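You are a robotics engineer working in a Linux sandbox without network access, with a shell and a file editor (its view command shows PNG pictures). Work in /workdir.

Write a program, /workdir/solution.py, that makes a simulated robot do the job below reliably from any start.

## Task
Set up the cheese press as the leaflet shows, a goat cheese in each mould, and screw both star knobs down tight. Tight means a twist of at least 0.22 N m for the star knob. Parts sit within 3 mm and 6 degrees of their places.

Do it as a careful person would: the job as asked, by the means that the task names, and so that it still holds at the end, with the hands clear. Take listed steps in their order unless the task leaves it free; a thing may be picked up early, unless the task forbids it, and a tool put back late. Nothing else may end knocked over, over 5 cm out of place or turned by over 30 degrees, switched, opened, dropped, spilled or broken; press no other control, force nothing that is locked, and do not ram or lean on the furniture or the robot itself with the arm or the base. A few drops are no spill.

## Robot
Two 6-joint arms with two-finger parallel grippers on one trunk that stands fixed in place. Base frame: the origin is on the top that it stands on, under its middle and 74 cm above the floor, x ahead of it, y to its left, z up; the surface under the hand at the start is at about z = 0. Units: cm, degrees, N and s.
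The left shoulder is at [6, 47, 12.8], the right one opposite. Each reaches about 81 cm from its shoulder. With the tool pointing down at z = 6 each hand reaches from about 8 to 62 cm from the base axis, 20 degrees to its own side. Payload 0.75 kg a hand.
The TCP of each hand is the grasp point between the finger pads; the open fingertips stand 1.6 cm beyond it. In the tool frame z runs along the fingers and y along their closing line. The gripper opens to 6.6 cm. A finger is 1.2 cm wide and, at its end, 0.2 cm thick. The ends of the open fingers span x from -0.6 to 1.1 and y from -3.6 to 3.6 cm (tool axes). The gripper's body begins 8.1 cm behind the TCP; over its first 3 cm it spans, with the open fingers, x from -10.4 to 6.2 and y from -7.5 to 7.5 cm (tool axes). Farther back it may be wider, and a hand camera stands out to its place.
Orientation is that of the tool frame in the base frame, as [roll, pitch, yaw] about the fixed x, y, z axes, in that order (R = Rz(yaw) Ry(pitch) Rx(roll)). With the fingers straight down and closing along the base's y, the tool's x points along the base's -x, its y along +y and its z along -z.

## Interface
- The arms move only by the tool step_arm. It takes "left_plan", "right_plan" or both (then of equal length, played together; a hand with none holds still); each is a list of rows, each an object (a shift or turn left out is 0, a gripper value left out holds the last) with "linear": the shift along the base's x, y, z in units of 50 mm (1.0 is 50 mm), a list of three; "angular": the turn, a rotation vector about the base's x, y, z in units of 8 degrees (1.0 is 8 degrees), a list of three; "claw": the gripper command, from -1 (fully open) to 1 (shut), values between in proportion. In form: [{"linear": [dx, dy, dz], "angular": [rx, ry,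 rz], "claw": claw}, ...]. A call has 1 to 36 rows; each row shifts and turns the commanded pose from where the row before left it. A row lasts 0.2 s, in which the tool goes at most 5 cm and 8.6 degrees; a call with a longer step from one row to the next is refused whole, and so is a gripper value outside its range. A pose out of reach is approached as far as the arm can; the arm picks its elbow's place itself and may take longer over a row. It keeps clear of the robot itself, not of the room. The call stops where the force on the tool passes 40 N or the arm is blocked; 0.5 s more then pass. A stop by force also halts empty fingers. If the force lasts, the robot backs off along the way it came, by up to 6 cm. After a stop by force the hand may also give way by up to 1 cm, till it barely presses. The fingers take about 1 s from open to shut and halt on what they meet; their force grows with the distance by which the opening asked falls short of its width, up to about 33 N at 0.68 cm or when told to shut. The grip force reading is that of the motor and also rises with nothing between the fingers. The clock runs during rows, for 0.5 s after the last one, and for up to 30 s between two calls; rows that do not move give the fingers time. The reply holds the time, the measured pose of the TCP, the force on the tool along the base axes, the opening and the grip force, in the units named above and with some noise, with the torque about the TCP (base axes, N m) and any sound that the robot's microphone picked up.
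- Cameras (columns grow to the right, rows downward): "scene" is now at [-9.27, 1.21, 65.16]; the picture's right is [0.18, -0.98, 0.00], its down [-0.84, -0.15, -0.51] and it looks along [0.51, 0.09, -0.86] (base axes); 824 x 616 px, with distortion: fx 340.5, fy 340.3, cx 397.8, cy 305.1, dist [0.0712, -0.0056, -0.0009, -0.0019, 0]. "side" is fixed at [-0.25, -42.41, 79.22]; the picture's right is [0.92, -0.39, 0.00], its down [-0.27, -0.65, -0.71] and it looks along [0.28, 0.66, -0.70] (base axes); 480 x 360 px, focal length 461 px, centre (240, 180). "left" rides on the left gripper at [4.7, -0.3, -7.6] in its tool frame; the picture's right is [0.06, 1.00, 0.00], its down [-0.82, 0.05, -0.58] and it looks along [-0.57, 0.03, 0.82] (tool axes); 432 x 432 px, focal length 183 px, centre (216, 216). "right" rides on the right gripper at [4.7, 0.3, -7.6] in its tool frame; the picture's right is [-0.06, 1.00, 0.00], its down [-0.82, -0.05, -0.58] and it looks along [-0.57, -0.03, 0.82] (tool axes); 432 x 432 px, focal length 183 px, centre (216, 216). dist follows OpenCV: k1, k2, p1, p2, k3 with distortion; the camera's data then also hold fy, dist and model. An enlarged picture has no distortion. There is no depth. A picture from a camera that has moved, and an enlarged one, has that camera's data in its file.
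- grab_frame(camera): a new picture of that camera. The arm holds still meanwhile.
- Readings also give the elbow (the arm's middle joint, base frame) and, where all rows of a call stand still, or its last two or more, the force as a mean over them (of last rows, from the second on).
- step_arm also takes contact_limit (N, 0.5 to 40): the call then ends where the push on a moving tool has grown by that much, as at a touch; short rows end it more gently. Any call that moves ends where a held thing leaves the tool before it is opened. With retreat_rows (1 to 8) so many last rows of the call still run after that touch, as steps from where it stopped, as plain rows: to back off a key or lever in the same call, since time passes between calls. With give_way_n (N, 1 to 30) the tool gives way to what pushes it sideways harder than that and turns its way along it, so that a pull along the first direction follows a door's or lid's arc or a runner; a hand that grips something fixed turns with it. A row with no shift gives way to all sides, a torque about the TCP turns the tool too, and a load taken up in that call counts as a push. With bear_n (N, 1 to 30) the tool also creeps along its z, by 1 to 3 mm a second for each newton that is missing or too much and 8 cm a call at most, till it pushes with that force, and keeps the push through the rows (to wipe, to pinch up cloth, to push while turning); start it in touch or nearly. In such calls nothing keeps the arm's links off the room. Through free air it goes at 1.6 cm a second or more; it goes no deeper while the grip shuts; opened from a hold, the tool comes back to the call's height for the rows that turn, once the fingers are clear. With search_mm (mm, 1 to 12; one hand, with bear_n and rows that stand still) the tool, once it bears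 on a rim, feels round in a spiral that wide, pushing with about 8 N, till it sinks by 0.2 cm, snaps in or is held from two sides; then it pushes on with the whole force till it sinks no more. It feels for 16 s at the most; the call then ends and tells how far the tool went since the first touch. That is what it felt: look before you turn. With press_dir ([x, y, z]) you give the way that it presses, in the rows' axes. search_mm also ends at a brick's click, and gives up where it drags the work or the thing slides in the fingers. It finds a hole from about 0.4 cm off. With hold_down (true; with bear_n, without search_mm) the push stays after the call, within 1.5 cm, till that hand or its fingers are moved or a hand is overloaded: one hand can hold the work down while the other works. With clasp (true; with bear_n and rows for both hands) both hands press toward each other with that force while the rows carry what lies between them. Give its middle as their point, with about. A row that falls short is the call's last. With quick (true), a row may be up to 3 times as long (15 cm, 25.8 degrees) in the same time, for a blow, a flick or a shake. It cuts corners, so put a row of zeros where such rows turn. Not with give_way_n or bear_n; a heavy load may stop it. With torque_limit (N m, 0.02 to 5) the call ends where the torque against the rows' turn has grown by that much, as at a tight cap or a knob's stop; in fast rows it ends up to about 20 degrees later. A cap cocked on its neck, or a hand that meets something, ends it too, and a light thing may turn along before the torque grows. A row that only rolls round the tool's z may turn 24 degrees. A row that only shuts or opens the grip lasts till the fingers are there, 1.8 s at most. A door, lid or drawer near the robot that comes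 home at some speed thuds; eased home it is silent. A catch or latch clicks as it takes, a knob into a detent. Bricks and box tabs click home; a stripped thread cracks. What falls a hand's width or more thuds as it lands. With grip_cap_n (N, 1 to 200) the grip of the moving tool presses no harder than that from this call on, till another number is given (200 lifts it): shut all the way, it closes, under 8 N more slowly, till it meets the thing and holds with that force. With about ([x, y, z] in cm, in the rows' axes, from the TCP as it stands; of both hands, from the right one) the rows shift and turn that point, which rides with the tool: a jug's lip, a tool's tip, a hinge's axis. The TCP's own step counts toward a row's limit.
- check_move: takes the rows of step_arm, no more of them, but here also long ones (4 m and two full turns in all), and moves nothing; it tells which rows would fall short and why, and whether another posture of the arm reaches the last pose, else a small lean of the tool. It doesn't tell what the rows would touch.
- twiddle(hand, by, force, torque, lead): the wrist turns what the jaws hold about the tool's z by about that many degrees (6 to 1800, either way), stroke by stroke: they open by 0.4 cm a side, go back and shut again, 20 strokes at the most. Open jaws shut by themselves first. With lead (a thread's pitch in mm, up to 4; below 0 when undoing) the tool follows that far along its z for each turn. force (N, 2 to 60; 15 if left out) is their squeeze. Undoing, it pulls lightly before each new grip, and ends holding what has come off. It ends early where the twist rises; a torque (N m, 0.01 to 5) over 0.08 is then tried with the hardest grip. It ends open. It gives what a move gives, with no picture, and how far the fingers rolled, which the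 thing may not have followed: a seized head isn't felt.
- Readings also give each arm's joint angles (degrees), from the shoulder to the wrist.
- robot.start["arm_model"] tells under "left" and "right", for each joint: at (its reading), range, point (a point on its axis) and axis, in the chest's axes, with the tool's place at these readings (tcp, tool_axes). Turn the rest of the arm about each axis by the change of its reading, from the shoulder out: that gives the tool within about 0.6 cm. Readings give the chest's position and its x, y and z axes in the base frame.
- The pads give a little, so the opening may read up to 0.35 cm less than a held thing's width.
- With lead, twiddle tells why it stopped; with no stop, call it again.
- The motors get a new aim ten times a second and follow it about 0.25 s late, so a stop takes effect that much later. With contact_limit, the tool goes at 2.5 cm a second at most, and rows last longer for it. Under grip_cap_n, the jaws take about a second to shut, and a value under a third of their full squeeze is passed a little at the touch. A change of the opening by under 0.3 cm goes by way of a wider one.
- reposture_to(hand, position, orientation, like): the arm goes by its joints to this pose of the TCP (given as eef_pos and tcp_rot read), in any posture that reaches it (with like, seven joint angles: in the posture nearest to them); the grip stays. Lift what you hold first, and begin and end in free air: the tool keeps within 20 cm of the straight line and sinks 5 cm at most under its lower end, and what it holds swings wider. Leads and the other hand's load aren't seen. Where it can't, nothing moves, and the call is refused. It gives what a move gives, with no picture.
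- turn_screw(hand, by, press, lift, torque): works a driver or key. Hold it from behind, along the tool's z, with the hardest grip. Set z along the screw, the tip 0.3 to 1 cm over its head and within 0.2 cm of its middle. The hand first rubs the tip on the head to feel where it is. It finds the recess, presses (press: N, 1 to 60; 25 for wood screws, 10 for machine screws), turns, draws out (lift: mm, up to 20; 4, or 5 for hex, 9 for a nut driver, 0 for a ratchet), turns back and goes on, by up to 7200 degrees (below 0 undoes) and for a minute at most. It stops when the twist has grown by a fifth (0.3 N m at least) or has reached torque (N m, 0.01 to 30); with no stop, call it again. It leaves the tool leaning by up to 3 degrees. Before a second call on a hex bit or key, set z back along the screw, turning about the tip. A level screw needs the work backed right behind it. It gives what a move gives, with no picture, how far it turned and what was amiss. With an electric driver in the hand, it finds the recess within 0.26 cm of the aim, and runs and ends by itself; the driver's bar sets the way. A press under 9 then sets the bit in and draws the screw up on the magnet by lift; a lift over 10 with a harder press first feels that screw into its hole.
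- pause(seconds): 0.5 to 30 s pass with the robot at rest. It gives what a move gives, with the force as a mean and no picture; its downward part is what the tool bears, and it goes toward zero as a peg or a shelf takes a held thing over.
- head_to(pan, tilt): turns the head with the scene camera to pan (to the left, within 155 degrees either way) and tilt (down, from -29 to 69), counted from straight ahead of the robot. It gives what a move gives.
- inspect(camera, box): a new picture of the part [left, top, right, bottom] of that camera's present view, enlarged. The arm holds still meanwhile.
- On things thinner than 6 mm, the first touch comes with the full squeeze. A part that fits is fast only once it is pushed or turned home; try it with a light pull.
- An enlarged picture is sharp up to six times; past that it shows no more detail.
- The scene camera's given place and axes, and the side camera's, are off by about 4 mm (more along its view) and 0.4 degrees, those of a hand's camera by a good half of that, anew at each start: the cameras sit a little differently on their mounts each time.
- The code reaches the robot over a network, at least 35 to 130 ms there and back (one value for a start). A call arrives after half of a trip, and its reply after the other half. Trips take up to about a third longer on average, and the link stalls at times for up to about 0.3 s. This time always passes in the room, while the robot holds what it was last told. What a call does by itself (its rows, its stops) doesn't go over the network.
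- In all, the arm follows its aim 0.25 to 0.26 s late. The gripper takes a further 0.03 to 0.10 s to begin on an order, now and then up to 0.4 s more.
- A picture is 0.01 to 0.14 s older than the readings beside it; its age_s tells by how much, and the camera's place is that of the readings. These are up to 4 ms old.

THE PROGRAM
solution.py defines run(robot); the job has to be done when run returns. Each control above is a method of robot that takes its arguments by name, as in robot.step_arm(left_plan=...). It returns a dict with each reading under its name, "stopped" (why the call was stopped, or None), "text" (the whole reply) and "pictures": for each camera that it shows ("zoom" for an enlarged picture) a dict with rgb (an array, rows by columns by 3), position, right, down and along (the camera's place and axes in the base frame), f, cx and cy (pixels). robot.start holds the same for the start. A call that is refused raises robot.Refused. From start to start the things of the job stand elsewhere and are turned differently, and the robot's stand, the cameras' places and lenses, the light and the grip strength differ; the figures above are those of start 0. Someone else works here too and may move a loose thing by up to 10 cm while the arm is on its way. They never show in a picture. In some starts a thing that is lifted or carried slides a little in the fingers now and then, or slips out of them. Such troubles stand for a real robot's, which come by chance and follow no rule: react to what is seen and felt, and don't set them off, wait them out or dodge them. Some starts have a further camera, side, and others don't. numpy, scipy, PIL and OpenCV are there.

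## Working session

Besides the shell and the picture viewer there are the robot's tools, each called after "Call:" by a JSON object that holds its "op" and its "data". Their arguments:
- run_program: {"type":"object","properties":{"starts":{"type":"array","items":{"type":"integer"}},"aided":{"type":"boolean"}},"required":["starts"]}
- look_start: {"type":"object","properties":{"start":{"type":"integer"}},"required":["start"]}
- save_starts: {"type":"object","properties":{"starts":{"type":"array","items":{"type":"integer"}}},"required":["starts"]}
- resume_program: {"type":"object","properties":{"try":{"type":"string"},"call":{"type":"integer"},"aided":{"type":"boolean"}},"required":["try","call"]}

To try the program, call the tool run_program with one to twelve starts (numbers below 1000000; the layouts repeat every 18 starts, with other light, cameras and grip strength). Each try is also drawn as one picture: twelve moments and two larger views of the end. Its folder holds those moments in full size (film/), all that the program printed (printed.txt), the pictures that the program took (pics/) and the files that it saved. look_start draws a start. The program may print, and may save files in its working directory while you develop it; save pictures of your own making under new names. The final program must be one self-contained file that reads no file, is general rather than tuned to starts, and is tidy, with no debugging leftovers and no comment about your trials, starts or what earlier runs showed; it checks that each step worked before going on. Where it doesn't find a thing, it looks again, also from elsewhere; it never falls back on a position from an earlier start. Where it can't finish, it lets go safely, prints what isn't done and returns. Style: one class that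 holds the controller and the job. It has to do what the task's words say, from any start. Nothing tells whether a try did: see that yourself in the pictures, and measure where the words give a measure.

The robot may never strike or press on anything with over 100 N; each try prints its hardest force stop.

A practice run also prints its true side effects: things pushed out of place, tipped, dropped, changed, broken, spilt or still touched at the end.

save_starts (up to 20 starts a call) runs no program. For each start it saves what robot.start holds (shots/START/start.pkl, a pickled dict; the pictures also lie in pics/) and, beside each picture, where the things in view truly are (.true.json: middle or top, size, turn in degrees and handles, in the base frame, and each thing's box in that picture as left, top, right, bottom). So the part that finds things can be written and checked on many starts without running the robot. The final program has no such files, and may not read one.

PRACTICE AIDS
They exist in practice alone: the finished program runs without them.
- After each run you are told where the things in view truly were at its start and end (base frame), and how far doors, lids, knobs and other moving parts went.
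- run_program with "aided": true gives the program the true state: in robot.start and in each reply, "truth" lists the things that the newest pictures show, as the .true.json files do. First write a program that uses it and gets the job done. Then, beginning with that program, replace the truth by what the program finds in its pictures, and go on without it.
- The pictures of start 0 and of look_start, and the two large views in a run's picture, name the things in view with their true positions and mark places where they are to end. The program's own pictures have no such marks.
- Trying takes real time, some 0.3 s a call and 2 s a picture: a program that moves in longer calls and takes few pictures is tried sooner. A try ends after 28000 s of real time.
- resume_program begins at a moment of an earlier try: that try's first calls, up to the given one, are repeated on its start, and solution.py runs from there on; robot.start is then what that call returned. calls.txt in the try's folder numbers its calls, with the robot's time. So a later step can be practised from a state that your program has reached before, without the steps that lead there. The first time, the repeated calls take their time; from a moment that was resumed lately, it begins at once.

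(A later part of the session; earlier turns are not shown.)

```bash
cd /workdir && sed -n 1,420p src/c_job.py
```

```text
# ---------------------------------------------------------------- the job

WANTED = dict(base=1, plate=1, bar=1, board=1, mould=3, cheese=3, follower=3, spring=2, knob=2, collar=4)
PARK = {'left': (30, 49, 28), 'right': (32, -40, 28)}
OVERVIEWS = {'left': [(28, 26, 25), (24, 36, 24), (34, 22, 24)], 'right': [(27, -10, 25), (22, -16, 25), (32, -16, 24)]}
HEAD_POSES = [(12, 56), (2, 61), (22, 51)]
MIDDLE_AIMS = [(30, 31, 3), (30, -3, 3)]
OUTER_AIMS = [(8, 20, 0), (8, -16, 0), (32, -30, 0), (50, 45, 0), (50, -15, 0)]
SEARCH_PLACES = [(32, -6, 4), (32, 12, 4), (22, 26, 4), (11, 10, 4), (14, -14, 4), (42, 28, 4), (30, 42, 4), (40, -18, 4)]
# Offsets along and across the press, and turns, with which a part is offered to its slot.
OFFERS = [(0, 0, 0), (0, 0, 0), (0, 0.12, 0), (0, -0.12, 0), (0.12, 0, 0), (-0.12, 0, 0), (0, 0, 0.4), (0, 0, -0.4),
          (0.15, 0.15, 0), (-0.15, -0.15, 0), (0.15, -0.15, 0), (-0.15, 0.15, 0)]
# Where a knob touches its rod, as a distance and a direction from the rod's middle: first on the rim, then ring by ring.
PROBES = [(0.45, 90), (0, 0), *((0.18, a) for a in (180, 120, 240, 0, 60, 300)), (0, 0), *((0.34, a) for a in range(0, 360, 33))]
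SWEEP, PITCH, TIGHT = 165, 0.125, 0.32
PATIENCE = 14


class Mishap(Exception):
    """A step didn't go as planned."""


def new_slot(kind, on, T, mouth=0.0, drop=0.1):
    """A place for a part, on another one or on the table. It is entered at the height mouth, and let go at drop."""
    return Record(kind=kind, on=on, T=T, mouth=mouth, drop=drop, part=None, turns=0.0, stops=0)


def new_slots():
    """The leaflet's steps in their order."""
    base = new_slot('base', None, pose())
    plate = new_slot('plate', base, pose((0, 0, 2.4)), 0.6)
    moulds = [new_slot('mould', plate, pose((k * POCKET_X, 0, 0.42)), 0.68) for k in (1, 0, -1)]
    slots = [base, plate] + moulds
    slots += [new_slot('cheese', mould, pose((0, 0, 0.4)), 5.2) for mould in moulds]
    slots += [new_slot('follower', mould, pose((0, 0, 4.2)), 1.4, 0.2) for mould in moulds]
    z = 11.0
    for kind, thickness in (('bar', 1.6), ('collar', 0.8), ('spring', 3.6), ('collar', 0.8)):
        slots += [new_slot(kind, base, pose((k * ROD_X, 0, z)), ROD_TOP - z) for k in ((0,) if kind == 'bar' else (1, -1))]
        z += thickness
    return slots + [new_slot('knob', base, pose((k * ROD_X, 0, ROD_TOP))) for k in (1, -1)]


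def seat_of(slot):
    return slot.on.part.T @ slot.T if slot.on else slot.T


def over_seat(slot, turn, z, offer=(0, 0, 0)):
    """The pose of a part that is turned against its seat and offered to it at a height."""
    return seat_of(slot) @ pose((*offer[:2], z), (0, 0, offer[2])) @ turn


def drop_for(slot, grip):
    """How far over its seat a part is let go: the fingertips stay clear of the seat, and of a mould's rim."""
    return max(slot.drop, 0.2 - fingertips(grip, slot.kind)[:, 2].min() + slot.mouth * (slot.kind == 'cheese'))


def rise_for(part, grip):
    """How far above its grip the hand is when the fingertips are just clear of the part."""
    points = part_points(part.kind)
    return put(part.T, points[np.abs(points[:, 0]) < 5])[:, 2].max() + 0.7 - fingertips(part.T @ grip, part.kind)[:, 2].min()


class CheesePress:
    """Moves the arms, keeps track of the parts and builds the press."""

    def __init__(self, robot):
        self.robot = robot
        self.arms = [new_arm(name, robot.start['arm_model'][name], robot.start['chest position']) for name in PARK]
        self.slots = new_slots()
        self.parts = []
        self.fixtures = [new_part('turret', pose((*arm.shoulder[:2], 0))) for arm in self.arms] + [new_part('trunk', pose())]
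        self.head = self.head_doubt = None
        self.tries, self.ghosts, self.vain_searches = [], [], []
        self.note(robot.start)

    # ------------------------------------------------------------ what is where

    def standing(self):
        return [p for p in self.parts if p.state != 'held']

    def obstacles(self, but=()):
        return [p for p in self.standing() + self.fixtures if all(p is not other for other in but)]

    def press_parts(self):
        return [p for p in self.parts if p.state in ('anchor', 'set')]

    def missing(self):
        return {kind: n - sum(p.kind == kind for p in self.parts) for kind, n in WANTED.items()}

    def glimpsed(self, kind):
        """The stray parts of a kind that no hand has looked at closely."""
        return [p for p in self.parts if p.kind == kind and p.state == 'stray' and not p.checked]

    def forget(self, part):
        self.parts = [p for p in self.parts if p is not part]

    def open_slots(self):
        """The empty slots of the leaflet's present step."""
        for _, step in itertools.groupby(self.slots, lambda slot: slot.kind):
            empty = [slot for slot in step if not slot.part]
            if empty:
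                return empty
        return []

    def left_to_do(self):
        return ([f'a {slot.kind} is not in its place' for slot in self.slots if not slot.part]
                + ['a knob is not tight' for slot in self.slots[-2:] if slot.stops < 2])

    # ------------------------------------------------------------ moving

    def note(self, reply):
        """Takes over the readings of a reply."""
        for arm in self.arms:
            tool = pose(reply[arm.name + '_eef_pos'])
            tool[:3, :3] = Rotation.from_euler('xyz', reply[arm.name + '_tcp_rot'], degrees=True).as_matrix()
            rough = np.array(reply[arm.name + '_joint angles'])[JOINTS]
            fine = joints_for(arm, tool, rough, as_read=True)
            arm.q = rough if fine is None else fine
            arm.opening = reply[arm.name + '_opening']
            if arm.held and arm.opening < GRIPS[arm.held.kind][0] - 0.8:
                self.forget(arm.held)
                arm.held = None
            if arm.held:
                arm.held.T = true_pose(arm) @ inv(arm.grip)
        return reply

    def step(self, arm, rows, **options):
        """Plays rows; tells whether they ran to their end. Only a limit on the torque may stop them."""
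        held = arm.held
        stopped = self.note(self.robot.step_arm(**{arm.name + '_plan': rows}, **options))['stopped']
        if stopped:
            arm.lead = play_of(arm, arm.q)[1]
        if held and not arm.held:
            raise Mishap(f'the {held.kind} has slipped out of the fingers')
        if stopped and not ('torque_limit' in options and 'torque' in stopped):
            raise Mishap(f'the {arm.name} arm was stopped: {stopped}')
        return not stopped

    def play(self, arm, path):
        """Leads the arm through these joint readings; the commands allow for the joints' friction and sag.

        It gives by how much the joints stay behind beyond their friction.
        """
        half, sag = play_of(arm, arm.q)
        q, lead = arm.q, arm.lead
        last, rows = chain(arm, q + lead - sag)[0], []
        for target in path:
            half, sag = play_of(arm, target)
            q, lead = target, np.clip(np.clip(lead, -half, half) + (target - q) * half / 0.04, -half, half)
            aim = chain(arm, q + lead - sag)[0]
            way = gap(last, aim)
            n = int(max(norm(way[:3]) / 3.5, norm(way[3:]) / 8)) + 1
            rows += [{'linear': (way[:3] / 5 / n).tolist(), 'angular': (way[3:] / 8 / n).tolist()}] * n
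            last = aim
        q0, lead0 = arm.q, arm.lead  # DBG
        for k in range(0, len(rows), 36):
            self.step(arm, rows[k:k + 36])
        self.record(arm, q0, lead0, q, lead, len(rows), False)  # DBG
        lead = q + lead - arm.q
        arm.lead = np.clip(lead, -half, half)
        return lead - arm.lead

    def line(self, arm, goal):
        """The joint readings along the straight way to a pose, as far as the arm reaches."""
        start, path = true_pose(arm), [arm.q]
        way = gap(start, goal)
        n = int(max(norm(way[:3]) / 1.2, norm(way[3:]) / 6)) + 1
        for k in range(1, n + 1):
            q = joints_for(arm, moved(start, way * k / n), path[-1])
            if q is None:
                break
            path.append(q)
        return path[1:] or path

    def steer(self, arm, goal, within=0.15):
        """Goes straight to a pose, and corrects till the fingers, or what they hold, are that near their places."""
        points = np.array([(0, y * arm.opening / 2, TIP) for y in (-1, 1)])
        if arm.held:
            points = put(inv(arm.grip), rims(SHAPES[arm.held.kind][0]))
        for k in range(9):
            now = true_pose(arm)
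            miss = max(np.linalg.norm((put(goal, points) - put(now, points)) * (1, 1, 0.5), axis=1).max(),
                       0.07 * norm(gap(now, goal)[3:]))
            if miss < within * (1 + 0.15 * k) or k == 8:
                break
            self.play(arm, self.line(arm, goal))
        self.log('    steer', k, 'miss %.2f' % miss)  # DBG
        if miss > within + 0.4:
            raise Mishap(f'the {arm.name} hand does not get to its place')

    def lower(self, arm, goal, pace):
        """Lowers the hand in short steps to a pose, and eases off where something holds it up. It gives the height left."""
        left = true_pose(arm)[2, 3] - goal[2, 3]
        for z in np.linspace(left, 0, int(abs(left) / pace) + 2)[1:]:
            behind = 0
            for _ in range(2):
                behind += self.play(arm, self.line(arm, shifted(goal, (0, 0, z))))
                left = true_pose(arm)[2, 3] - goal[2, 3]
                self.log('      lower %.2f' % z, gap(shifted(goal, (0, 0, z)), true_pose(arm)), self.robot.last[arm.name + '_contact_force'])  # DBG
                if not 0.15 < left - z < 0.4:
                    break
            if left - z > 0.15:
                arm.lead += behind
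                self.play(arm, [arm.q])
                break
        return left

    def rise(self, arm, by):
        self.play(arm, self.line(arm, shifted(true_pose(arm), (0, 0, by))))

    def route(self, arm, start, end):
        """Joint readings that lead from start to end over all that lies between; None if the arm can't rise so far."""
        bulk = hand_points(arm.opening)
        if arm.held:
            bulk = np.vstack([bulk, put(inv(arm.grip), part_points(arm.held.kind))])
        postures = np.linspace(start, end, int((np.abs(end - start) / (3, 3, 3, 6, 6, 7)).max()) + 3)
        tools = [true_pose(arm, q) for q in postures]
        points = np.array([np.vstack([put(T, bulk), forearm(arm, q)]) for T, q in zip(tools, postures)])
        need = np.pad(lifts(points, self.obstacles(), 1.5), 1)
        heights = arch(np.max([need[:-2], need[1:-1], need[2:]], 0))
        up, down = (np.linspace(0, h, int(h / 1.5) + 2)[1:] if h else [] for h in heights[[0, -1]])
        stops = [(0, h) for h in up] + list(enumerate(heights)) + [(-1, heights[-1] - h) for h in [0, *down]]
        path = []
        for k, h in stops:
            path.append(joints_for(arm, shifted(tools[k], (0, 0, h)), postures[k]) if h else postures[k])
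            if path[-1] is None:
                return None
        return path

    def travel(self, arm, goal):
        """Takes the hand through free air to a pose."""
        end = posture_at(arm, goal)
        if end is None:
            raise Mishap(f'the {arm.name} arm is at the end of its reach')
        path = self.route(arm, arm.q, end)
        ends = [(true_pose(arm), arm.q), (goal, end)]
        for far, angle, (T, q) in itertools.product((7, 14), range(0, 360, 45), ends):
            if path:
                break
            via = joints_for(arm, shifted(T, put(pose(turn=(0, 0, angle)), (far, 0, 0))), q)
            legs = via is not None and (self.route(arm, arm.q, via), self.route(arm, via, end))
            path = legs and all(legs) and legs[0] + legs[1]
            self.log('    via', far, angle, bool(path))  # DBG
        if not path:
            raise Mishap(f'no way is free for the {arm.name} arm')
        self.play(arm, path)

    def park(self, arm):
        if norm(true_pose(arm)[:3, 3] - PARK[arm.name]) > 4:
            self.travel(arm, facing_down(PARK[arm.name], 0))

    def ready(self, arm):
        """Gets the other arm out of this one's way, and has this one learn its errors if it hasn't yet."""
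        for other in self.arms:
            if other is not arm:
                self.park(other)
        if not arm.calibrated:
            self.calibrate(arm)

    def set_gape(self, arm, opening):
        arm.shut = False
        self.step(arm, [{'claw': 1 - 2 * min(opening / OPEN, 1)}])

    def grab(self, arm, kind, force):
        """Shuts the fingers; tells whether they have met a thing as wide as this kind."""
        arm.shut = True
        self.step(arm, [{'claw': 1}] + [{}] * 3, grip_cap_n=force)
        self.log('  gripped', kind, arm.opening, self.robot.last[arm.name + '_finger_force'])  # DBG
        return -0.6 < arm.opening - GRIPS[kind][0] < 0.25

    # ------------------------------------------------------------ seeing with the head

    def picture(self, camera, middle, size):
        box = [round(float(m + side * s / 2)) for side in (-1, 1) for m, s in zip(middle, size)]
        return new_view(self.robot.inspect(camera=camera, box=box)['pictures']['zoom'])

    def head_views(self, aims, zoom=2.9):
        """Enlarged pictures around these places, without what the arms and the leaflet cover."""
        size = np.array(self.head.free.shape[::-1])
        half = size / zoom / 2
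        views = [self.picture('scene', np.clip(project(self.head, aim), half, size - half), 2 * half) for aim in aims]
        for view in views:
            view.T = self.head.T
            mask_fixtures(view, self.fixtures)
            for arm in self.arms:
                mask_arm(view, arm)
        return views

    def find_press(self):
        """Finds the leaflet, the base and the parts, and corrects the pose of the head's camera by them."""
        for arm in self.arms:
            self.park(arm)
        for pan, tilt in HEAD_POSES:
            self.note(self.robot.head_to(pan=pan, tilt=tilt))
            self.head = new_view(self.robot.grab_frame(camera='scene')['pictures']['scene'])
            views = self.head_views(MIDDLE_AIMS)
            sheet = find_leaflet(views)
            leaflet = new_part('leaflet', upright(sheet.T, sheet.T[:3, 3]))
            for view in views if sheet.score > 0.5 else ():
                mask_fixtures(view, [leaflet])
            parts = find_parts(views, WANTED, [], 0.45)
            base = next((p for p in parts if p.kind == 'base'), None)
            if base:
                break
        else:
            raise Mishap('the base is not to be seen')
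        foot = project(views[0], leaflet.T[:3, 3])
        for reaches in ((7, 5, 4), (3, 2)):
            fit(views, [(p, on_table(p.kind, 0.5)) for p in parts], parts, spread((0, 0, 0.6), (0.4, 0.4, 0)), reaches)
        self.head.T, self.head_doubt = views[0].T, spread(0.3, 0.25)
        leaflet.T[:3, 3] = on_level(views[0], foot, 0)
        if sheet.score <= 0.5:
            leaflet.T[0, 3] = max(put(p.T, part_points(p.kind))[:, 0].max() for p in parts) + 1.3
        base.T = pose(base.T[:3, 3], (0, 0, wrap(yaw_of(base.T) + 90, 180) - 90))
        base.state, self.slots[0].part, self.parts = 'anchor', base, parts
        self.fixtures.append(leaflet)
        self.log('leaflet', leaflet.T[:2, 3], round(sheet.score, 2))  # DBG
        self.track_press(self.press_views(ROD_TOP))
        self.survey()

    def press_views(self, top):
        """Close views of both ends of the press, up to this height."""
        return self.head_views(put(self.slots[0].part.T, [(k * 0.8 * ROD_X, 0, top / 2 + 1) for k in (-1, 1)]), 5)

    def track_press(self, views):
        """Follows the press, which may slide on the table, and refines the pose of the head's camera by it."""
        base, press = self.slots[0].part, self.press_parts()

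        def carry(motion):
            for part in press:
                part.T = motion @ part.T
        before, eye = base.T, self.head.T  # DBG
        motion, match = search(views, press, self.parts, (1.5, 1.5, 0, 0, 0, 6), base.T[:3, 3], 1500, 3)
        if match < 0.3:
            for found in find_parts(views, {'base': 1}, [], 0.45):
                turn = wrap(yaw_of(found.T) - yaw_of(base.T), 180)
                motion = pose(found.T[:3, 3], (0, 0, turn)) @ pose(-base.T[:3, 3])
        carry(motion)
        start = base.T
        doubt = fit(views, [(base, on_table('base', 0.2))], self.parts, self.head_doubt, (6, 4, 3, 2))[0]
        motion, base.T = base.T @ inv(start), start
        self.log('   press', gap(before, motion @ start), gap(eye, views[0].T), round(match, 2), round(base.score, 2))  # DBG
        if base.score < 0.3:
            raise Mishap('the base is not to be seen')
        carry(motion)
        self.head.T, self.head_doubt = views[0].T, doubt + spread(0.01, 0.01)
        self.draw(views, press)  # DBG

    def survey(self):
        """Takes stock with the head's camera: follows the press and the parts, and looks for those that are gone."""
        for arm in self.arms:
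            self.park(arm)
        views = self.head_views(MIDDLE_AIMS)
        self.track_press(views)
        for part in [p for p in self.parts if p.state in ('loose', 'stray')]:
            seen = new_part(part.kind, part.T)
            doubt = on_table(part.kind, 0.3) if part.state == 'loose' else spread(0.1, 1)
            fit(views, [(seen, doubt)], [seen if p is part else p for p in self.parts], reaches=(5, 4, 3, 2))
            if seen.shown > 15 and seen.score < (0.4 if part.kind == 'board' or part.checked else 0.55):
                self.log('   gone', part.kind, part.T[:3, 3], round(seen.score, 2))  # DBG
                self.forget(part)
            elif seen.shown > 15 and part.state == 'loose':
                part.T, part.score = seen.T, seen.score
        self.find_standing(views, GRIPS)
        if any(self.missing()[kind] for kind in GRIPS):
            self.find_standing(self.head_views(OUTER_AIMS), GRIPS)
        for kind in GRIPS:
            self.find_lying(views, kind)
        self.log('survey', {k: n for k, n in self.missing().items() if n}, ' '.join('%s(%.1f,%.1f):%.2f' % (p.kind[:3] + '?' * (p.state == 'stray'), *p.T[:2, 3], p.score) for p in self.parts if p.state != 'set'))  # DBG
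        self.draw(views, self.parts)  # DBG

    def find_standing(self, views, kinds):
        """Adds the missing parts of these kinds that the views show standing on the table or the board."""
        wanted = {kind: n for kind, n in self.missing().items() if kind in (*kinds, 'board')}
        self.parts += find_parts(views, wanted, self.standing(), 0.72)

    def find_lying(self, views, kind, hints=()):
        """Adds the missing parts of a kind that the views show in any way; after vain searches, fainter sightings count."""
        seats = [shifted(seat_of(s), (0, 0, z)) for s in self.open_slots() if s.kind == kind for z in (0, s.mouth)]
        while self.missing()[kind]:
            part, merit = find_stray(views, kind, self.standing(), seats, hints, self.ghosts)
            self.log('   stray', kind, round(merit, 2), *([middle_of(part), part.T[:3, 2]] if part else []))  # DBG
            if merit < max(0.56 - 0.1 * self.vain_searches.count(kind), 0.3):
                break
            self.parts.append(part)

    def look_from_head(self, arm):
        """Corrects the hand's pose by how the head's camera shows the long part that it holds over the press."""
        part = arm.held
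        views = self.press_views(part.T[2, 3])
        self.track_press(views)
        arm.doubt[14:, 14:] += spread(0.12, 0.25)
        expected = expect(arm, inv(arm.grip))
        part.T = expected.T
        part.T = search(views, [part], self.parts, (0.9, 0.9, 0, 0, 0, 2), part.T[:3, 3], 1500, 2)[0] @ part.T
        off = np.r_[np.zeros(6), gap(expected.T, part.T)]
        doubt = fit(views, [(part, expected.doubt)], self.parts, reaches=(7, 5, 3, 2), off=off)[1]
        self.log('   head', gap(expected.T, part.T), round(part.score, 2), round(part.shown))  # DBG
        self.draw(views, [part])  # DBG
        if part.score > 0.45:
            learn(arm, expected, part.T, doubt)
        part.T = true_pose(arm) @ inv(arm.grip)

    # ------------------------------------------------------------ seeing with a hand

    def hand_views(self, arm, aim=None):
        """The hand camera's whole picture and an enlarged part around the aim, with the tool's frame as their world."""
        views = [self.picture(arm.name, (216, 216), (432, 432))]
        if arm.mount is None:
            arm.mount = inv(chain(arm, arm.q)[0]) @ views[0].T
        views[0].T = arm.mount
        if aim is not None:
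            middle = np.clip(project(views[0], put(inv(true_pose(arm)), aim)), 80, 352)
            views.append(self.picture(arm.name, middle, (160, 160)))
            views[1].T = arm.mount
        return views

    def calibrate(self, arm):
```

```bash
cd /workdir && sed -n 420,760p src/c_job.py
```

```text
    def calibrate(self, arm):
        """Learns from the open fingers where the camera sits, and from the parts below where the hand is."""
        self.set_gape(arm, OPEN)
        for place in OVERVIEWS[arm.name]:
            self.travel(arm, facing_down(place, -40 if arm.name == 'left' else 50))
            view, = self.hand_views(arm)
            fingers, trials = new_part('fingers', pose(turn=(90, 0, 0))), []
            for step in itertools.product((-0.4, 0.4), (-0.3, 0.3), (-0.4, 0.4)):
                view.T = shifted(arm.mount, step)
                view.T = inv(search([view], [fingers], [], (0.45, 0.35, 0.45, 0, 0, 0), np.zeros(3), leads=2)[0]) @ view.T
                fit([view], [(fingers, FIXED)], camera=spread(0.2, 0))
                trials.append((fingers.score, view.T))
            score, mount = max(trials, key=lambda trial: trial[0])
            self.log('mount', arm.name, gap(arm.mount, mount), round(score, 2))  # DBG
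            if score > 0.7:
                arm.mount = mount
                self.look(arm)
            if arm.calibrated:
                return
        raise Mishap(f'the {arm.name} camera does not show the fingers and the parts clearly')

    def look_in_hand(self, arm, aim=None):
        """Corrects the held part's place in the fingers. It gives the views, without what the hand and the part cover."""
        views = self.hand_views(arm, aim)
        for view in views:
            mask_hand(view, arm.opening)
        if not arm.held:
            return views
        best = None
        for reach in (None, (0.7, 0, 1.2, 0, 8, 0), (1.4, 0, 1.6, 0, 30, 0)):
            part = new_part(arm.held.kind, inv(arm.grip))
            if reach:
                part.T = search(views[:1], [part], [part], reach, np.array([PAD_X, 0, 1]), 2000, 4)[0] @ part.T
            fit(views, [(part, spread((0.2, 0.05, 0.2), (0.7, 3, 0.5)))], [part])
            if not best or part.score > best.score + 0.08:
                best = part
            if reach and best.score > 0.6:
                break
        self.log('    in hand', gap(inv(arm.grip), best.T), round(best.score, 2), round(best.shown))  # DBG
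        self.draw(views, [best])  # DBG
        if best.score > 0.5:
            arm.grip = inv(best.T)
            arm.held.T = true_pose(arm) @ best.T
        if best.score < 0.6:
            self.step(arm, [{}] * 3)
        for view in views:
            cover(view, clouds_of([new_part(best.kind, inv(arm.grip))]))
        return views

    def place_camera(self, view, expected, marks, wide):
        """Fits the view's camera to the parts that it shows; gives the share of the outlines found, and the pose."""
        view.T, others = expected.T, self.standing()
        reach = (0, 0, 0, 8, 8, 8) if wide else (0.9, 0.9, 0.6, 0, 0, 0)
        view.T = inv(search([view], marks, others, reach, view.T[:3, 3], 4000 if wide else 800, 3)[0]) @ view.T
        fit([view], [(p, FIXED) for p in marks], others, expected.doubt, (7, 5, 4, 3)[not wide:], gap(expected.T, view.T))
        return share_found(marks), view.T

    def look(self, arm, focus=None, aim=None):
        """Looks with the hand's camera: corrects the hand's pose, the held part's and those of the parts near by."""
        views = self.look_in_hand(arm, aim)
        expected, others = expect(arm, arm.mount), self.standing()
        view, marks = views[0], []
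        view.T = expected.T
        for part in others:
            part.score = part.shown = 0.0
            near = norm(part.T[:3, 3] - view.T[:3, 3]) < 22 + 12 * np.abs(SHAPES[part.kind][0].rim).max()
            if part is not focus and part.state != 'stray' and near and len(outline(view, part, others).P) > 5:
                marks.append(part)
        firm = marks + [focus] * bool(focus and focus.state != 'stray')
        trials = [self.place_camera(view, expected, firm, not arm.calibrated)]
        if trials[0][0] < 0.45 and len(firm) > 2:
            trials.append(self.place_camera(view, expected, firm, arm.calibrated))
        camera = max(trials, key=lambda trial: trial[0])[1]
        for view in views:
            view.T = camera
        before = [(p, p.T) for p in marks + [focus] * bool(focus)]
        doubts = [(p, on_table(p.kind, {'loose': 0.12, 'set': 0.03, 'anchor': 0}[p.state])) for p in marks]
        if focus and focus.state == 'stray':
            fit_freely(views, focus, others, 0.5)
            doubts.append((focus, spread(0.2, 2)))
        elif focus:
            settle_on(views[:1], focus, others, 1.0 if focus.state == 'loose' else 0.2, 4)
            doubts.append((focus, on_table(focus.kind, 0.3)))
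        doubt = fit(views, doubts, others, expected.doubt, (4, 3, 2), gap(expected.T, camera))[0]
        trusted = share_found(firm) > (0.3 if arm.calibrated else 0.5) or bool(focus and focus.score > 0.7)
        self.log('   look' if trusted else '   NOLOOK', arm.name, gap(expected.T @ inv(arm.mount), views[0].T @ inv(arm.mount)), [round(t[0], 2) for t in trials], *[gap(T, p.T) for p, T in before if p is focus], ' '.join('%s%s:%.2f' % ('*' * (p is focus), p.kind[:3], p.score) for p, _ in before[::-1] if p.shown > 10))  # DBG
        self.draw(views, [p for p, _ in before])  # DBG
        for part, T in before:
            if not trusted or part.score < 0.45 or (part is not focus and norm((T - camera)[:2, 3]) > 16):
                part.T = T
        if trusted:
            learn(arm, expected, views[0].T, doubt)
            arm.calibrated = True
        if arm.held:
            arm.held.T = true_pose(arm) @ inv(arm.grip)
        return views

    def hover(self, place):
        """Takes a hand over a place, where it has an easy way and a free and new view; gives its arm, or None."""
        ways = []
        for arm, turn, lean in itertools.product(self.arms, range(-90, 91, 30), (0, 20, 35)):
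            x, y, _ = place - arm.shoulder
            tool = facing_down(place, np.degrees(np.arctan2(y, x)) + turn) @ pose(turn=(0, -lean, 0)) @ pose((0, 0, -7))
            rise = lifts(put(tool, hand_points(OPEN))[None], self.obstacles(), 1.5)[0]
            tool = shifted(tool, (0, 0, rise))
            sight = np.linspace(put(tool, LENS), place, 5)[3:4]
            hidden = sum(hides(p, sight, put(tool, LENS), margin)[0] for p in self.standing() for margin in (0.4, 1))
            ways.append((strain(arm, tool, 2) + rise / 3 + (lean / 20) ** 2 + 2 * hidden + self.tried(tool), arm, tool))
        for cost, arm, tool in sorted(ways, key=lambda way: way[0]):
            if cost < 99 and posture_at(arm, tool) is not None:
                self.tries.append(tool)
                self.ready(arm)
                self.set_gape(arm, OPEN)
                self.travel(arm, tool)
                return arm
        return None

    def examine(self, arm, part):
        """Tells from a close look whether a stray part sits in an open slot, stands on the table or lies otherwise."""
        views = self.look(arm, part, put(part.T, (0, 0, 0.7 * height(part.kind))))
        if part.kind in REVERSIBLE and part.T[2, 2] < 0:
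            part.T = overturned(part)
        others = [p for p in self.standing() if p is not part]
        marks = [(p, FIXED) for p in others if p.shown and p.score > 0.5]
        ground = new_part(part.kind, upright(part.T, part.T[:3, 3]))
        stand(ground, others)
        places = [(slot, seat_of(slot)) for slot in self.open_slots() if slot.kind == part.kind and part.kind != 'knob']
        for slot, seat in places + [(None, ground.T)]:
            if norm((part.T - seat)[:3, 3]) > 1.6 or tilt_of(part.T) > 30:
                continue
            trials = [new_part(part.kind, T) for T in (seat, upright(part.T, (*part.T[:2, 3], seat[2, 3])))]
            for trial in trials:
                fit([Record(**vars(view)) for view in views], [(trial, on_table(part.kind, 0.15))] + marks,
                    others + [trial], spread(0.2, 0.3), (5, 4, 3, 2))
            trial = max(trials, key=lambda p: p.score)
            shallow = slot and slot.mouth < 0.7
            share = 0.85 if shallow else 0.5 if slot else 0.7
            self.log('  examine', part.kind, bool(slot), 'free %.2f dz %.2f tilt %.1f' % (part.score, part.T[2, 3] - seat[2, 3], tilt_of(part.T)), 'seated %.2f' % trial.score, (trial.T - seat)[:2, 3])  # DBG
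            perched = shallow and part.T[2, 3] > seat[2, 3] + 0.3
            if trial.score > share * max(part.score, 0.6) and norm((trial.T - seat)[:2, 3]) < 0.6 and not perched:
                part.T, part.state = trial.T, 'set' if slot else 'loose'
                if slot:
                    slot.part = part
                return
        if part.score < 0.45:
            self.forget(part)
            self.ghosts.append(middle_of(part))
            raise Mishap(f'the {part.kind} is not where it was expected')
        part.checked = True

    def seek_at(self, kind, place, hint=None):
        """Looks from above a place, with a hand, for missing parts of a kind; the hint is what the head saw there."""
        arm = self.hover(place)
        self.forget(hint)
        if arm:
            views = self.look(arm)
            mask_fixtures(views[0], self.fixtures)
            views[0].free *= silhouette(views[0], [TABLE[np.linalg.norm((TABLE - place)[..., :2], axis=2) < 22]])
            self.find_standing(views, [kind])
            self.find_lying(views, kind, [hint.T] if hint else [])

    def seek(self, kind):
        """Looks for a part that is missing or was only glimpsed: where that was, in the open slots, and all around."""
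        for hint in self.glimpsed(kind):
            self.seek_at(kind, middle_of(hint), hint)
            if self.missing()[kind]:
                self.ghosts.append(middle_of(hint))
        for slot in self.open_slots():
            if self.missing()[kind]:
                self.seek_at(kind, put(seat_of(slot), (0, 0, height(kind))))
        if self.missing()[kind]:
            for arm in self.arms:
                self.park(arm)
            self.find_lying(self.head_views(OUTER_AIMS), kind)
        for place in np.array(SEARCH_PLACES, float):
            if self.missing()[kind]:
                self.seek_at(kind, place)
        for part in self.glimpsed(kind):
            arm = self.hover(middle_of(part))
            if arm:
                self.examine(arm, part)
        if self.missing()[kind] or self.glimpsed(kind):
            self.vain_searches.append(kind)
            raise Mishap(f'a {kind} is not to be found')

    # ------------------------------------------------------------ choosing a way

    def tried(self, tool):
        """The cost of taking up a pose again that has been tried before."""
        return 3 * sum(norm(gap(earlier, tool) / (3, 3, 3, 6, 6, 6)) < 1 for earlier in self.tries)

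    def stance(self, arm, kind, T, grip, rises, but):
        """The cost and the pose of the best way to face a part at T with this grip; the hand must also reach above it.

        With no kind, T is a spot that the shut fingers touch.
        """
        level = 0 if kind in SYMMETRY else np.degrees(np.arctan2(T[2, 1], T[2, 0]))
        facings = [T @ pose(turn=(0, 0, level + a)) for a in range(0, 360, SYMMETRY.get(kind, 15))]
        facings = [F for F in facings if tilt_of(F @ grip) > 130 and abs((F @ grip)[2, 1]) < 0.45]
        tools = [F @ grip for F in facings]
        costs = np.array([strain(arm, tool, rises[-1]) + (max(148 - tilt_of(tool), 0) / 9) ** 2 for tool in tools])
        near = [p for p in self.obstacles(but) if beside(p, T[:3, 3])[0].min() < 24]
        if (costs < 99).any():
            hand = hand_points(gape_for(kind) if kind else 0)
            points = np.array([put(tool, hand) for tool in tools]) + (0, 0, rises[0])
            room = clearances(points, near)
            costs += (np.maximum(2 - room, 0) ** 2).sum(0) + 99 * (room.min(0) < 0.28) + 99 * (points[..., 2].min(1) < 0)
            costs += [self.tried(tool) for tool in tools]
        for k in np.argsort(costs):
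            if costs[k] < 99:
                postures = [posture_at(arm, shifted(tools[k], (0, 0, z))) for z in rises]
                if all(q is not None for q in postures) and not lifts(forearm(arm, postures[0])[None], near, 0.3)[0]:
                    return costs[k], facings[k]
        return np.inf, T

    def stance_at(self, arm, slot, grip):
        """The cost and the pose of the best way to set a part that is held with this grip into the slot."""
        seat, kind = seat_of(slot), slot.kind
        tip = np.eye(4) if slot.on else tipped(kind, grip)
        but = [p for p in self.parts if p.kind == kind and p.state == 'stray' and not arm.held]
        but += [slot.on.part] if slot.on and kind == 'cheese' else []
        cost, facing = self.stance(arm, kind, seat, tip @ grip, (drop_for(slot, grip), slot.mouth + 3.5), but)
        if slot.on and kind == 'knob':
            return np.inf if askew(grip) else cost, pose(seat[:3, 3], (0, 0, straight_yaw(arm, seat[:3, 3]) + 0.8 * SWEEP))
        return cost, facing @ tip

    def choose(self, parts, slot):
        """The easiest way to bring one of the parts to the slot."""
        best = Record(cost=np.inf)
        poses = [(p, p.T) for p in parts] + [(p, overturned(p)) for p in parts if p.kind in REVERSIBLE and tilt_of(p.T) > 60]
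        grips = grips_for(slot.kind, not slot.on, max(tilt_of(p.T) for p in parts))
        for arm, (cost, grip) in itertools.product(self.arms, grips):
            if cost < best.cost:
                cost += self.stance_at(arm, slot, grip)[0]
            for part, T in poses:
                if cost < best.cost:
                    more, facing = self.stance(arm, part.kind, T, grip, (0, height(part.kind) / 2 + 4), [part])
                    if cost + more < best.cost:
                        best = Record(cost=cost + more, arm=arm, slot=slot, part=part, facing=facing, grip=grip)
        return best

    def free_spots(self, kind, arms, near):
        """Slots on the bare table: first those with much room, in easy reach of these arms and near a place."""
        length, width = SHAPES[kind][0].half or (0, SHAPES[kind][0].r)
        turns = [pose(turn=(0, 0, yaw)) for yaw in range(0, 180, 30 if length else 180)]
        spine = np.outer(np.linspace(-length, length, int(length) + 1), (1, 0, 0))
        places = TABLE[::6, ::6].reshape(-1, 3)
        points = places[:, None, None] + np.array([put(T, spine) for T in turns])
        room = np.min([beside(p, points)[0].min((0, 3)) for p in self.obstacles()], 0) - width
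        far = np.max([np.linalg.norm((places - arm.shoulder)[:, :2], axis=1) for arm in arms], 0)
        remote = 0.3 * np.maximum(far - 53, 0) + np.maximum(15 - np.linalg.norm(places, axis=1), 0)
        remote += 0.04 * np.linalg.norm((places - near)[:, :2], axis=1) + 0.5 * np.maximum(8 - places[:, 0], 0)
        costs = np.maximum(5 - room, 0) + 99 * (room < 1.2) + remote[:, None]
        for _ in range(10):
            k, turn = np.unravel_index(costs.argmin(), costs.shape)
            if costs[k, turn] < 99:
                yield new_slot(kind, None, shifted(turns[turn], places[k]), 0, 0.03)
            costs[np.linalg.norm(places - places[k], axis=1) < 4] = 99

    def plan(self, slot):
        """The next move toward filling a slot: straight there, or to a free spot from where the way is easier."""
        for state in ('stray', 'loose'):
            parts = [p for p in self.parts if p.kind == slot.kind and p.state == state]
            if parts:
                break
        best = self.choose(parts, slot)
        handicap = 2 if state == 'loose' and slot.kind not in LONG else 8
        for spot in self.free_spots(slot.kind, self.arms, parts[0].T[:3, 3]) if best.cost > handicap + 3 else ():
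            way = self.choose(parts, spot)
            if way.cost + handicap < best.cost:
                way.cost = max(way.cost, self.choose([new_part(slot.kind, spot.T)], slot).cost) + handicap
                best = min(best, way, key=lambda way: way.cost)
            if best.cost < handicap + 3:
                break
        best.cost < np.inf and self.log('plan', slot.kind, state, best.arm.name, 'cost %.1f' % best.cost, best.facing[:2, 3], 'yaw %.0f' % yaw_of(best.facing), best.grip[:3, 2], '' if best.slot.on else best.slot.T[:2, 3])  # DBG
        return best

    def way_out(self, part):
        """The arm, its pose on a long part's middle and the shift that bring the part, flat, to where it has more room."""
        on_edge, others = abs(part.T[2, 2]) < 0.5, self.obstacles([part])
        spot = pose(middle_of(part) + (0, 0, GRIPS[part.kind][0] / 2) if on_edge else put(part.T, (0, 0, FACES[part.kind])))
        touches = [(lean / 15, pose(turn=(0, 180 - lean, 0)) @ pose((-PAD_X, 0, -TIP))) for lean in (0, 15, 30)]
        ways = []
        for arm, (cost, touch) in itertools.product(self.arms, touches):
            more, facing = self.stance(arm, None, spot, touch, (0, 5), [part])
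            ways.append((cost ** 2 + more, arm, facing @ touch))
        cost, arm, tool = min(ways, key=lambda way: way[0])
        steps = np.array([[put(pose(turn=(0, 0, angle)), (far, 0, 0))] for far in (0, 1.5, 3, 4.5, 6) for angle in range(0, 360, 30)])
        costs = 0.2 * np.linalg.norm(steps[:, 0], axis=1) + 99 * on_edge * (np.abs(steps[:, 0] @ part.T[:3, 2]) < 4)
        for share, weight in ((0.3, 0.5), (0.65, 0.5), (1, 2)):
            room = clearances(put(part.T, part_points(part.kind)) + share * steps, others)
            costs += weight * (np.maximum(2.5 - room, 0) ** 2).sum(0)
            costs += 99 * (clearances(put(tool, hand_points(0)) + share * steps, others).min(0) < 0.28)
        step = steps[costs.argmin(), 0]
        if cost == np.inf or lowest(part) > BASE_TOP + 1 or not step.any():
            raise Mishap(f'the {part.kind} can be neither gripped nor slid free')
        self.log('way out', part.kind, arm.name, 'cost %.1f' % cost, spot[:3, 3], step, tool[:3, 2])  # DBG
        return arm, tool, step

    # ------------------------------------------------------------ handling

    def pick(self, arm, part, grip):
        kind, rise, expected, axis = part.kind, rise_for(part, grip), middle_of(part), part.T[:3, 2]
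        self.tries.append(part.T @ grip)
        self.travel(arm, shifted(part.T @ grip, (0, 0, rise + 3)))
        self.set_gape(arm, gape_for(kind))
        for z, aim in ((rise + 3, None), (rise, expected)):
            self.steer(arm, shifted(part.T @ grip, (0, 0, z)), 0.7 if aim is None else 0.2)
            self.look(arm, part, aim)
            if part.score < (0.7 if kind in LONG and part.state == 'loose' else 0.5) or norm(middle_of(part) - expected) > 0.9:
                part.state, part.checked = 'stray', False
                self.tries.pop()
                raise Mishap(f'the {kind} is not where it was')
            if part.T[:3, 2] @ axis < 0:
                raise Mishap(f'the {kind} lies the other way round')
        part.T, part.state, part.checked = shifted(part.T, (0, 0, max(-lowest(part), 0))), 'stray', False
        self.steer(arm, shifted(part.T @ grip, (0, 0, rise)), 0.08)
        if self.lower(arm, part.T @ grip, 0.6) > 0.3:
            raise Mishap(f'the fingers did not get down beside the {kind}')
        self.steer(arm, part.T @ grip, 0.1)
        off = put(inv(part.T @ grip), true_pose(arm)[:3, 3])
        if not self.grab(arm, kind, SQUEEZE[kind]):
            raise Mishap(f'the fingers did not close on the {kind}')
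        self.tries.pop()
        self.ghosts, self.vain_searches = [], []
        arm.held, arm.grip, part.state = part, grip @ pose(off * (1, 0, 1)), 'held'
        self.rise(arm, 2.5)
        self.look_in_hand(arm, middle_of(part))

    def sink(self, arm, goal, pace):
        """Lowers the held part to a pose. It gives the height that its foot has left, also where it gave in the fingers."""
        self.lower(arm, goal @ arm.grip, pace)
        self.look_in_hand(arm, middle_of(arm.held))
        solid = SHAPES[arm.held.kind][0]
        foot = np.c_[solid.rim * (1, bool(solid.r)), np.zeros(len(solid.rim))]
        return (put(arm.held.T, foot) - put(goal, foot))[:, 2].max()

    def line_up(self, arm, slot, turn, grip):
        """Looks at a slot from just above it; at a rod from a little aside, so that the held part doesn't hide its top."""
        kind, on_rod = slot.kind, slot.on and slot.kind in ON_ROD
        place = over_seat(slot, turn, slot.mouth + 2) @ pose((2, 0, 0)) if on_rod else over_seat(slot, turn, slot.mouth + 3.3)
```

```bash
cd /workdir && sed -n 760,1040p src/c_job.py
```

```text
        place = over_seat(slot, turn, slot.mouth + 2) @ pose((2, 0, 0)) if on_rod else over_seat(slot, turn, slot.mouth + 3.3)
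        self.steer(arm, place @ arm.grip, 0.4 if on_rod else 0.2 if kind in LONG else 0.12)
        self.look(arm, aim=None if kind in LONG else put(seat_of(slot), (0, 0, slot.mouth + (0 if on_rod else 1.5))))
        if not slot.on:
            return
        if norm(gap(grip, arm.grip)[3:]) > 7 or (kind == 'knob' and askew(arm.grip)):
            raise Mishap(f'the {kind} has turned in the fingers')
        if kind in LONG:
            self.look_from_head(arm)
            self.steer(arm, over_seat(slot, turn, slot.mouth + 0.7) @ arm.grip, 0.15)
            self.look_from_head(arm)
        elif share_found(self.press_parts()) < 0.35:
            raise Mishap('the press is not where it was')
        elif on_rod:
            self.steer(arm, over_seat(slot, turn, slot.mouth + 1.4) @ arm.grip, 0.3)

    def put_down(self, arm, slot):
        """Brings the held part over the slot and lowers it in; a knob stays over its rod.

        A part that is held up at the mouth is lined up anew. Further in, as at the end of a rod's thread, it first hops.
        """
        kind, grip, level = slot.kind, arm.grip, slot.mouth
        cost, facing = self.stance_at(arm, slot, grip)
        if cost == np.inf:
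            raise Mishap(f'there is no room to set the {kind} down')
        turn = inv(seat_of(slot)) @ facing
        self.travel(arm, over_seat(slot, turn, slot.mouth + 3.5) @ arm.grip)
        self.look(arm)
        for k, offer in enumerate(OFFERS):
            if level == slot.mouth:
                self.line_up(arm, slot, turn, grip)
            if slot.on and kind == 'knob':
                return
            self.steer(arm, over_seat(slot, turn, level + 0.35, offer) @ arm.grip, 0.05 if level == slot.mouth else 0.08)
            z, pace, left = level + 1.6, 0.25, 0
            while left <= 0.33 and z > drop_for(slot, arm.grip) + 0.15:
                z = max(z - 2.4, drop_for(slot, arm.grip))
                left, pace = self.sink(arm, over_seat(slot, turn, z, offer), pace), 0.6
                self.log('  sunk' if left <= 0.33 else '  BLOCKED', kind, offer, 'z %.1f left %.2f' % (z, left))  # DBG
            level = z + left
            if left <= 0.33 or not slot.on or level < min(slot.mouth - 0.5, drop_for(slot, arm.grip) + 0.9):
                return
            if level > slot.mouth - 0.5 or k % 3 == 2:
                self.rise(arm, 2.2 + max(slot.mouth - level, 0))
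                level = slot.mouth
        raise Mishap(f'the {kind} did not go into its place')

    def release(self, arm, slot):
        """Lets go of the held part in a slot, and checks that it sits there."""
        part, seat = arm.held, seat_of(slot)
        arm.held, part.state, part.checked = None, 'stray', False
        self.set_gape(arm, gape_for(part.kind))
        if tilt_of(part.T) < 60:
            part.T = upright(part.T, (*part.T[:2, 3], seat[2, 3]))
        top = seat[2, 3] + max(height(part.kind), slot.mouth)
        self.rise(arm, top + 2.8 - fingertips(true_pose(arm), part.kind)[:, 2].min())
        self.examine(arm, part)
        if part.state == 'stray':
            raise Mishap(f'the {part.kind} does not sit in its place')

    def lay_aside(self, arm):
        """Sets the held part on a free spot of the table."""
        spots = self.free_spots(arm.held.kind, [arm], arm.held.T[:3, 3])
        ways = [(*self.stance_at(arm, spot, arm.grip), spot) for spot in spots]
        if not ways:
            raise Mishap(f'there is no room to set the {arm.held.kind} down')
        _, (_, facing, spot) = min(enumerate(ways), key=lambda pair: pair[1][0] + 0.3 * pair[0])
        self.log('lay aside', spot.kind, spot.T[:2, 3], ['%.1f' % way[0] for way in ways])  # DBG
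        try:
            self.put_down(arm, spot)
        except Mishap:
            self.tries.append(facing @ arm.grip)
            raise
        self.release(arm, spot)

    def slide_free(self, part):
        """Presses the shut fingertips on a long part that is hemmed in or on edge, and draws it free."""
        arm, tool, step = self.way_out(part)
        self.ready(arm)
        self.set_gape(arm, 0)
        self.travel(arm, shifted(tool, (0, 0, 5)))
        before = middle_of(part)
        self.look(arm, part)
        if part.score > 0.5:
            tool = shifted(tool, middle_of(part) - before + (0, 0, 0.3))
            self.steer(arm, shifted(tool, (0, 0, 3)), 0.15)
            if self.lower(arm, tool, 0.6) < 0.6:
                self.step(arm, [{}] * 6 + [{'linear': (step / 5 / 14).tolist()}] * 14, bear_n=4)
            self.log('  slid', true_pose(arm)[:3, 3] - tool[:3, 3], self.robot.last[arm.name + '_contact_force'])  # DBG
            self.rise(arm, 5)
        self.forget(part)
        self.survey()

    def fill(self, slot):
        """Does the next move toward filling the slot."""
        if self.glimpsed(slot.kind) or self.missing()[slot.kind]:
            self.seek(slot.kind)
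            return
        if slot.kind in ON_ROD:
            self.track_press(self.press_views(ROD_TOP))
        way = self.plan(slot)
        if way.cost == np.inf:
            parts = [p for p in self.parts if p.kind == slot.kind and p.state != 'set']
            for part in parts:
                part.checked = False
            if slot.kind not in LONG:
                raise Mishap(f'no {slot.kind} can be brought to its place')
            self.slide_free(parts[0])
            return
        self.ready(way.arm)
        way.part.T = way.facing
        self.pick(way.arm, way.part, way.grip)
        self.trouble(way)  # DBG
        self.put_down(way.arm, way.slot)
        if way.slot.on and slot.kind == 'knob':
            self.start_thread(way.arm, slot)
            return
        self.release(way.arm, way.slot)
        if way.slot.on and slot.kind == 'bar':
            self.survey()

    # ------------------------------------------------------------ the knobs

    def roll(self, arm, end, pace=23, **options):
        """Rolls the wrist alone toward the end of its clockwise (1) or anticlockwise (-1) sweep; tells whether it went freely."""
        axis = chain(arm, arm.q + arm.lead - play_of(arm, arm.q)[1])[1][5]
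        by = -np.sign(axis[2]) * end * SWEEP - arm.q[5]
        n = int(abs(by) / pace) + 1
        before = true_pose(arm)  # DBG
        free = self.step(arm, [{'angular': (axis * by / n / 8).tolist()}] * min(n, 36), **options)
        self.log('    roll', arm.name, 'by %.0f to %.1f' % (by, arm.q[5]), (true_pose(arm) - before)[:3, 3], true_pose(arm)[:3, 2], self.robot.last[arm.name + '_contact_force'], self.robot.last[arm.name + '_torque'], arm.opening)  # DBG
        return free

    def knob_grip(self, arm, knob):
        """The hand's pose on the knob that is nearest to its present one."""
        facing = yaw_of(true_pose(arm) @ inv(grip_of('knob', 0)))
        return pose(knob.T[:3, 3], (0, 0, facing + wrap(yaw_of(knob.T) - facing, 60))) @ grip_of('knob', 0)

    def screw(self, arm, slot, knob, pace):
        """Turns the knob in the fingers by one sweep of the wrist, or till it is tight; tells whether it went freely."""
        start, yaw = arm.q[5], yaw_of(knob.T)
        free = self.roll(arm, 1, pace, torque_limit=TIGHT)
        angle = abs(arm.q[5] - start)
        slot.turns += angle / 360
        slot.T[2, 3] = ROD_TOP - min(slot.turns, 7) * PITCH
        knob.T = pose((*knob.T[:2, 3], slot.T[2, 3]), (0, 0, yaw - angle))
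        return free

    def take_knob(self, arm, slot):
        """Grips a knob on its rod."""
        self.steer(arm, self.knob_grip(arm, slot.part), 0.1)
        if not self.grab(arm, 'knob', 33):
            if arm.opening < 2:
                self.forget(slot.part)
                slot.part, slot.turns, slot.stops, slot.T[2, 3] = None, 0.0, 0, ROD_TOP
            raise Mishap('the fingers did not close on the knob')

    def wind_back(self, arm, knob):
        """Opens the fingers around a knob, rolls back for the next sweep and looks where the knob is."""
        self.set_gape(arm, gape_for('knob'))
        self.roll(arm, -0.8)
        self.look(arm, knob, middle_of(knob))

    def find_thread(self, arm, slot):
        """Touches the rod with the held knob at place after place, till it sinks in and stays down as it is turned."""
        knob, heights, rim = arm.held, [], ROD_TOP + 0.2
        facing = upright(knob.T, (*seat_of(slot)[:2, 3], 0))
        for far, angle in PROBES:
            goal = shifted(facing, put(pose(turn=(0, 0, yaw_of(facing) + angle)), (far, 0, rim))) @ arm.grip
            self.steer(arm, shifted(goal, (0, 0, 0.4)), 0.05)
            self.lower(arm, shifted(goal, (0, 0, -0.7)), 0.2)
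            heights.append(knob.T[2, 3])
            self.log('  probe', arm.name, far, angle, put(inv(facing), knob.T[:3, 3]) - (0, 0, ROD_TOP), 'rim %.2f' % (rim - ROD_TOP))  # DBG
            if len(heights) > 1 and heights[-1] < rim - 0.17:
                free = self.roll(arm, 1, 12, torque_limit=TIGHT)
                self.look_in_hand(arm, middle_of(knob))
                self.log('  turned', free, 'depth %.2f' % (rim - knob.T[2, 3]))  # DBG
                if free and knob.T[2, 3] < rim - 0.2:
                    return
                self.roll(arm, -1)
            rim = np.median(heights[-3:])
            self.rise(arm, rim + 0.4 - knob.T[2, 3])
        raise Mishap('the knob does not take the thread')

    def start_thread(self, arm, slot):
        """Screws the held knob on till the thread holds it."""
        knob = arm.held
        self.find_thread(arm, slot)
        knob.T = upright(knob.T, seat_of(slot)[:3, 3] - (0, 0, PITCH))
        arm.held, knob.state, slot.part, slot.turns = None, 'set', knob, 1.8 * SWEEP / 360
        self.wind_back(arm, knob)
        self.take_knob(arm, slot)
        self.screw(arm, slot, knob, 23)
        self.wind_back(arm, knob)
        self.rise(arm, 3)

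    def tighten(self):
        """Screws both knobs down by turns. Each hand holds its knob while the other turns, so the press stays put."""
        pairs = list(zip(self.arms, sorted(self.slots[-2:], key=lambda slot: -seat_of(slot)[1, 3])))
        for arm, slot in pairs:
            knob = slot.part
            facing = pose(knob.T[:3, 3], (0, 0, straight_yaw(arm, knob.T[:3, 3]) + 0.8 * SWEEP))
            self.travel(arm, shifted(facing @ grip_of('knob', 0), (0, 0, 3)))
            self.wind_back(arm, knob)
            self.steer(arm, shifted(self.knob_grip(arm, knob), (0, 0, 2)), 0.1)
        while any(slot.stops < 2 for _, slot in pairs):
            self.checkpoint('tighten')  # DBG
            for arm, slot in pairs:
                self.take_knob(arm, slot)
            for arm, slot in pairs:
                if slot.stops < 2:
                    free = self.screw(arm, slot, slot.part, 3 if slot.stops else 12 if slot.turns > 4.7 else 23)
                    slot.stops = 0 if free or slot.turns < 5 else slot.stops + 1
                    self.log('  knob', arm.name, 'turns %.2f' % slot.turns, slot.stops)  # DBG
                    if slot.turns > 12 or not (free or slot.stops):
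                        raise Mishap('a knob does not come tight')
            for arm, _ in pairs:
                self.set_gape(arm, gape_for('knob'))
            for arm, slot in pairs:
                if any(slot.stops < 2 for _, slot in pairs):
                    self.wind_back(arm, slot.part)

    # ------------------------------------------------------------ the whole

    def get_clear(self):
        """Lets go of what is gripped but not carried, and lifts the hands straight off their work."""
        self.note(self.robot.pause(seconds=2))
        for arm in self.arms:
            if arm.shut and not arm.held:
                self.set_gape(arm, arm.opening + 1.4)
        for arm in self.arms:
            if norm(true_pose(arm)[:3, 3] - PARK[arm.name]) > 4:
                self.rise(arm, np.clip(ROD_TOP + 5 - true_pose(arm)[2, 3], 3, 7))

    def advance(self, troubled):
        """Does the next piece of the job; after a mishap, it first empties the hands and takes stock."""
        if troubled:
            self.withdraw()
        if not self.parts:
            self.find_press()
        elif troubled:
            self.survey()
        self.checkpoint((self.open_slots() or [Record(kind='tighten')])[0].kind)  # DBG
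        if self.open_slots():
            self.fill(self.open_slots()[0])
        else:
            self.tighten()

    def withdraw(self):
        """Sets down what a hand still holds, and takes both hands clear."""
        self.get_clear()
        for arm in self.arms:
            if arm.held:
                self.lay_aside(arm)
        for arm in self.arms:
            self.park(arm)

    def attempt(self, action, *arguments):
        """Tells whether an action went through without a mishap."""
        try:
            action(*arguments)
        except (Mishap, self.robot.Refused) as mishap:
            self.log('MISHAP', mishap)  # DBG
            print(f'Trouble: {mishap}.')
            return False
        return True

    def work(self):
        fewest, idle, fine = np.inf, 0, True
        while self.left_to_do() and idle < PATIENCE:
            fine = self.attempt(self.advance, not fine)
            idle = 0 if len(self.left_to_do()) < fewest else idle + 1
            fewest = min(fewest, len(self.left_to_do()))
        if not any(self.attempt(self.withdraw) for _ in range(3)):
            print('Not done: the hands are not clear.')
        for item in self.left_to_do():
            print(f'Not done: {item}.')


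def run(robot):
    CheesePress(robot).work()
```

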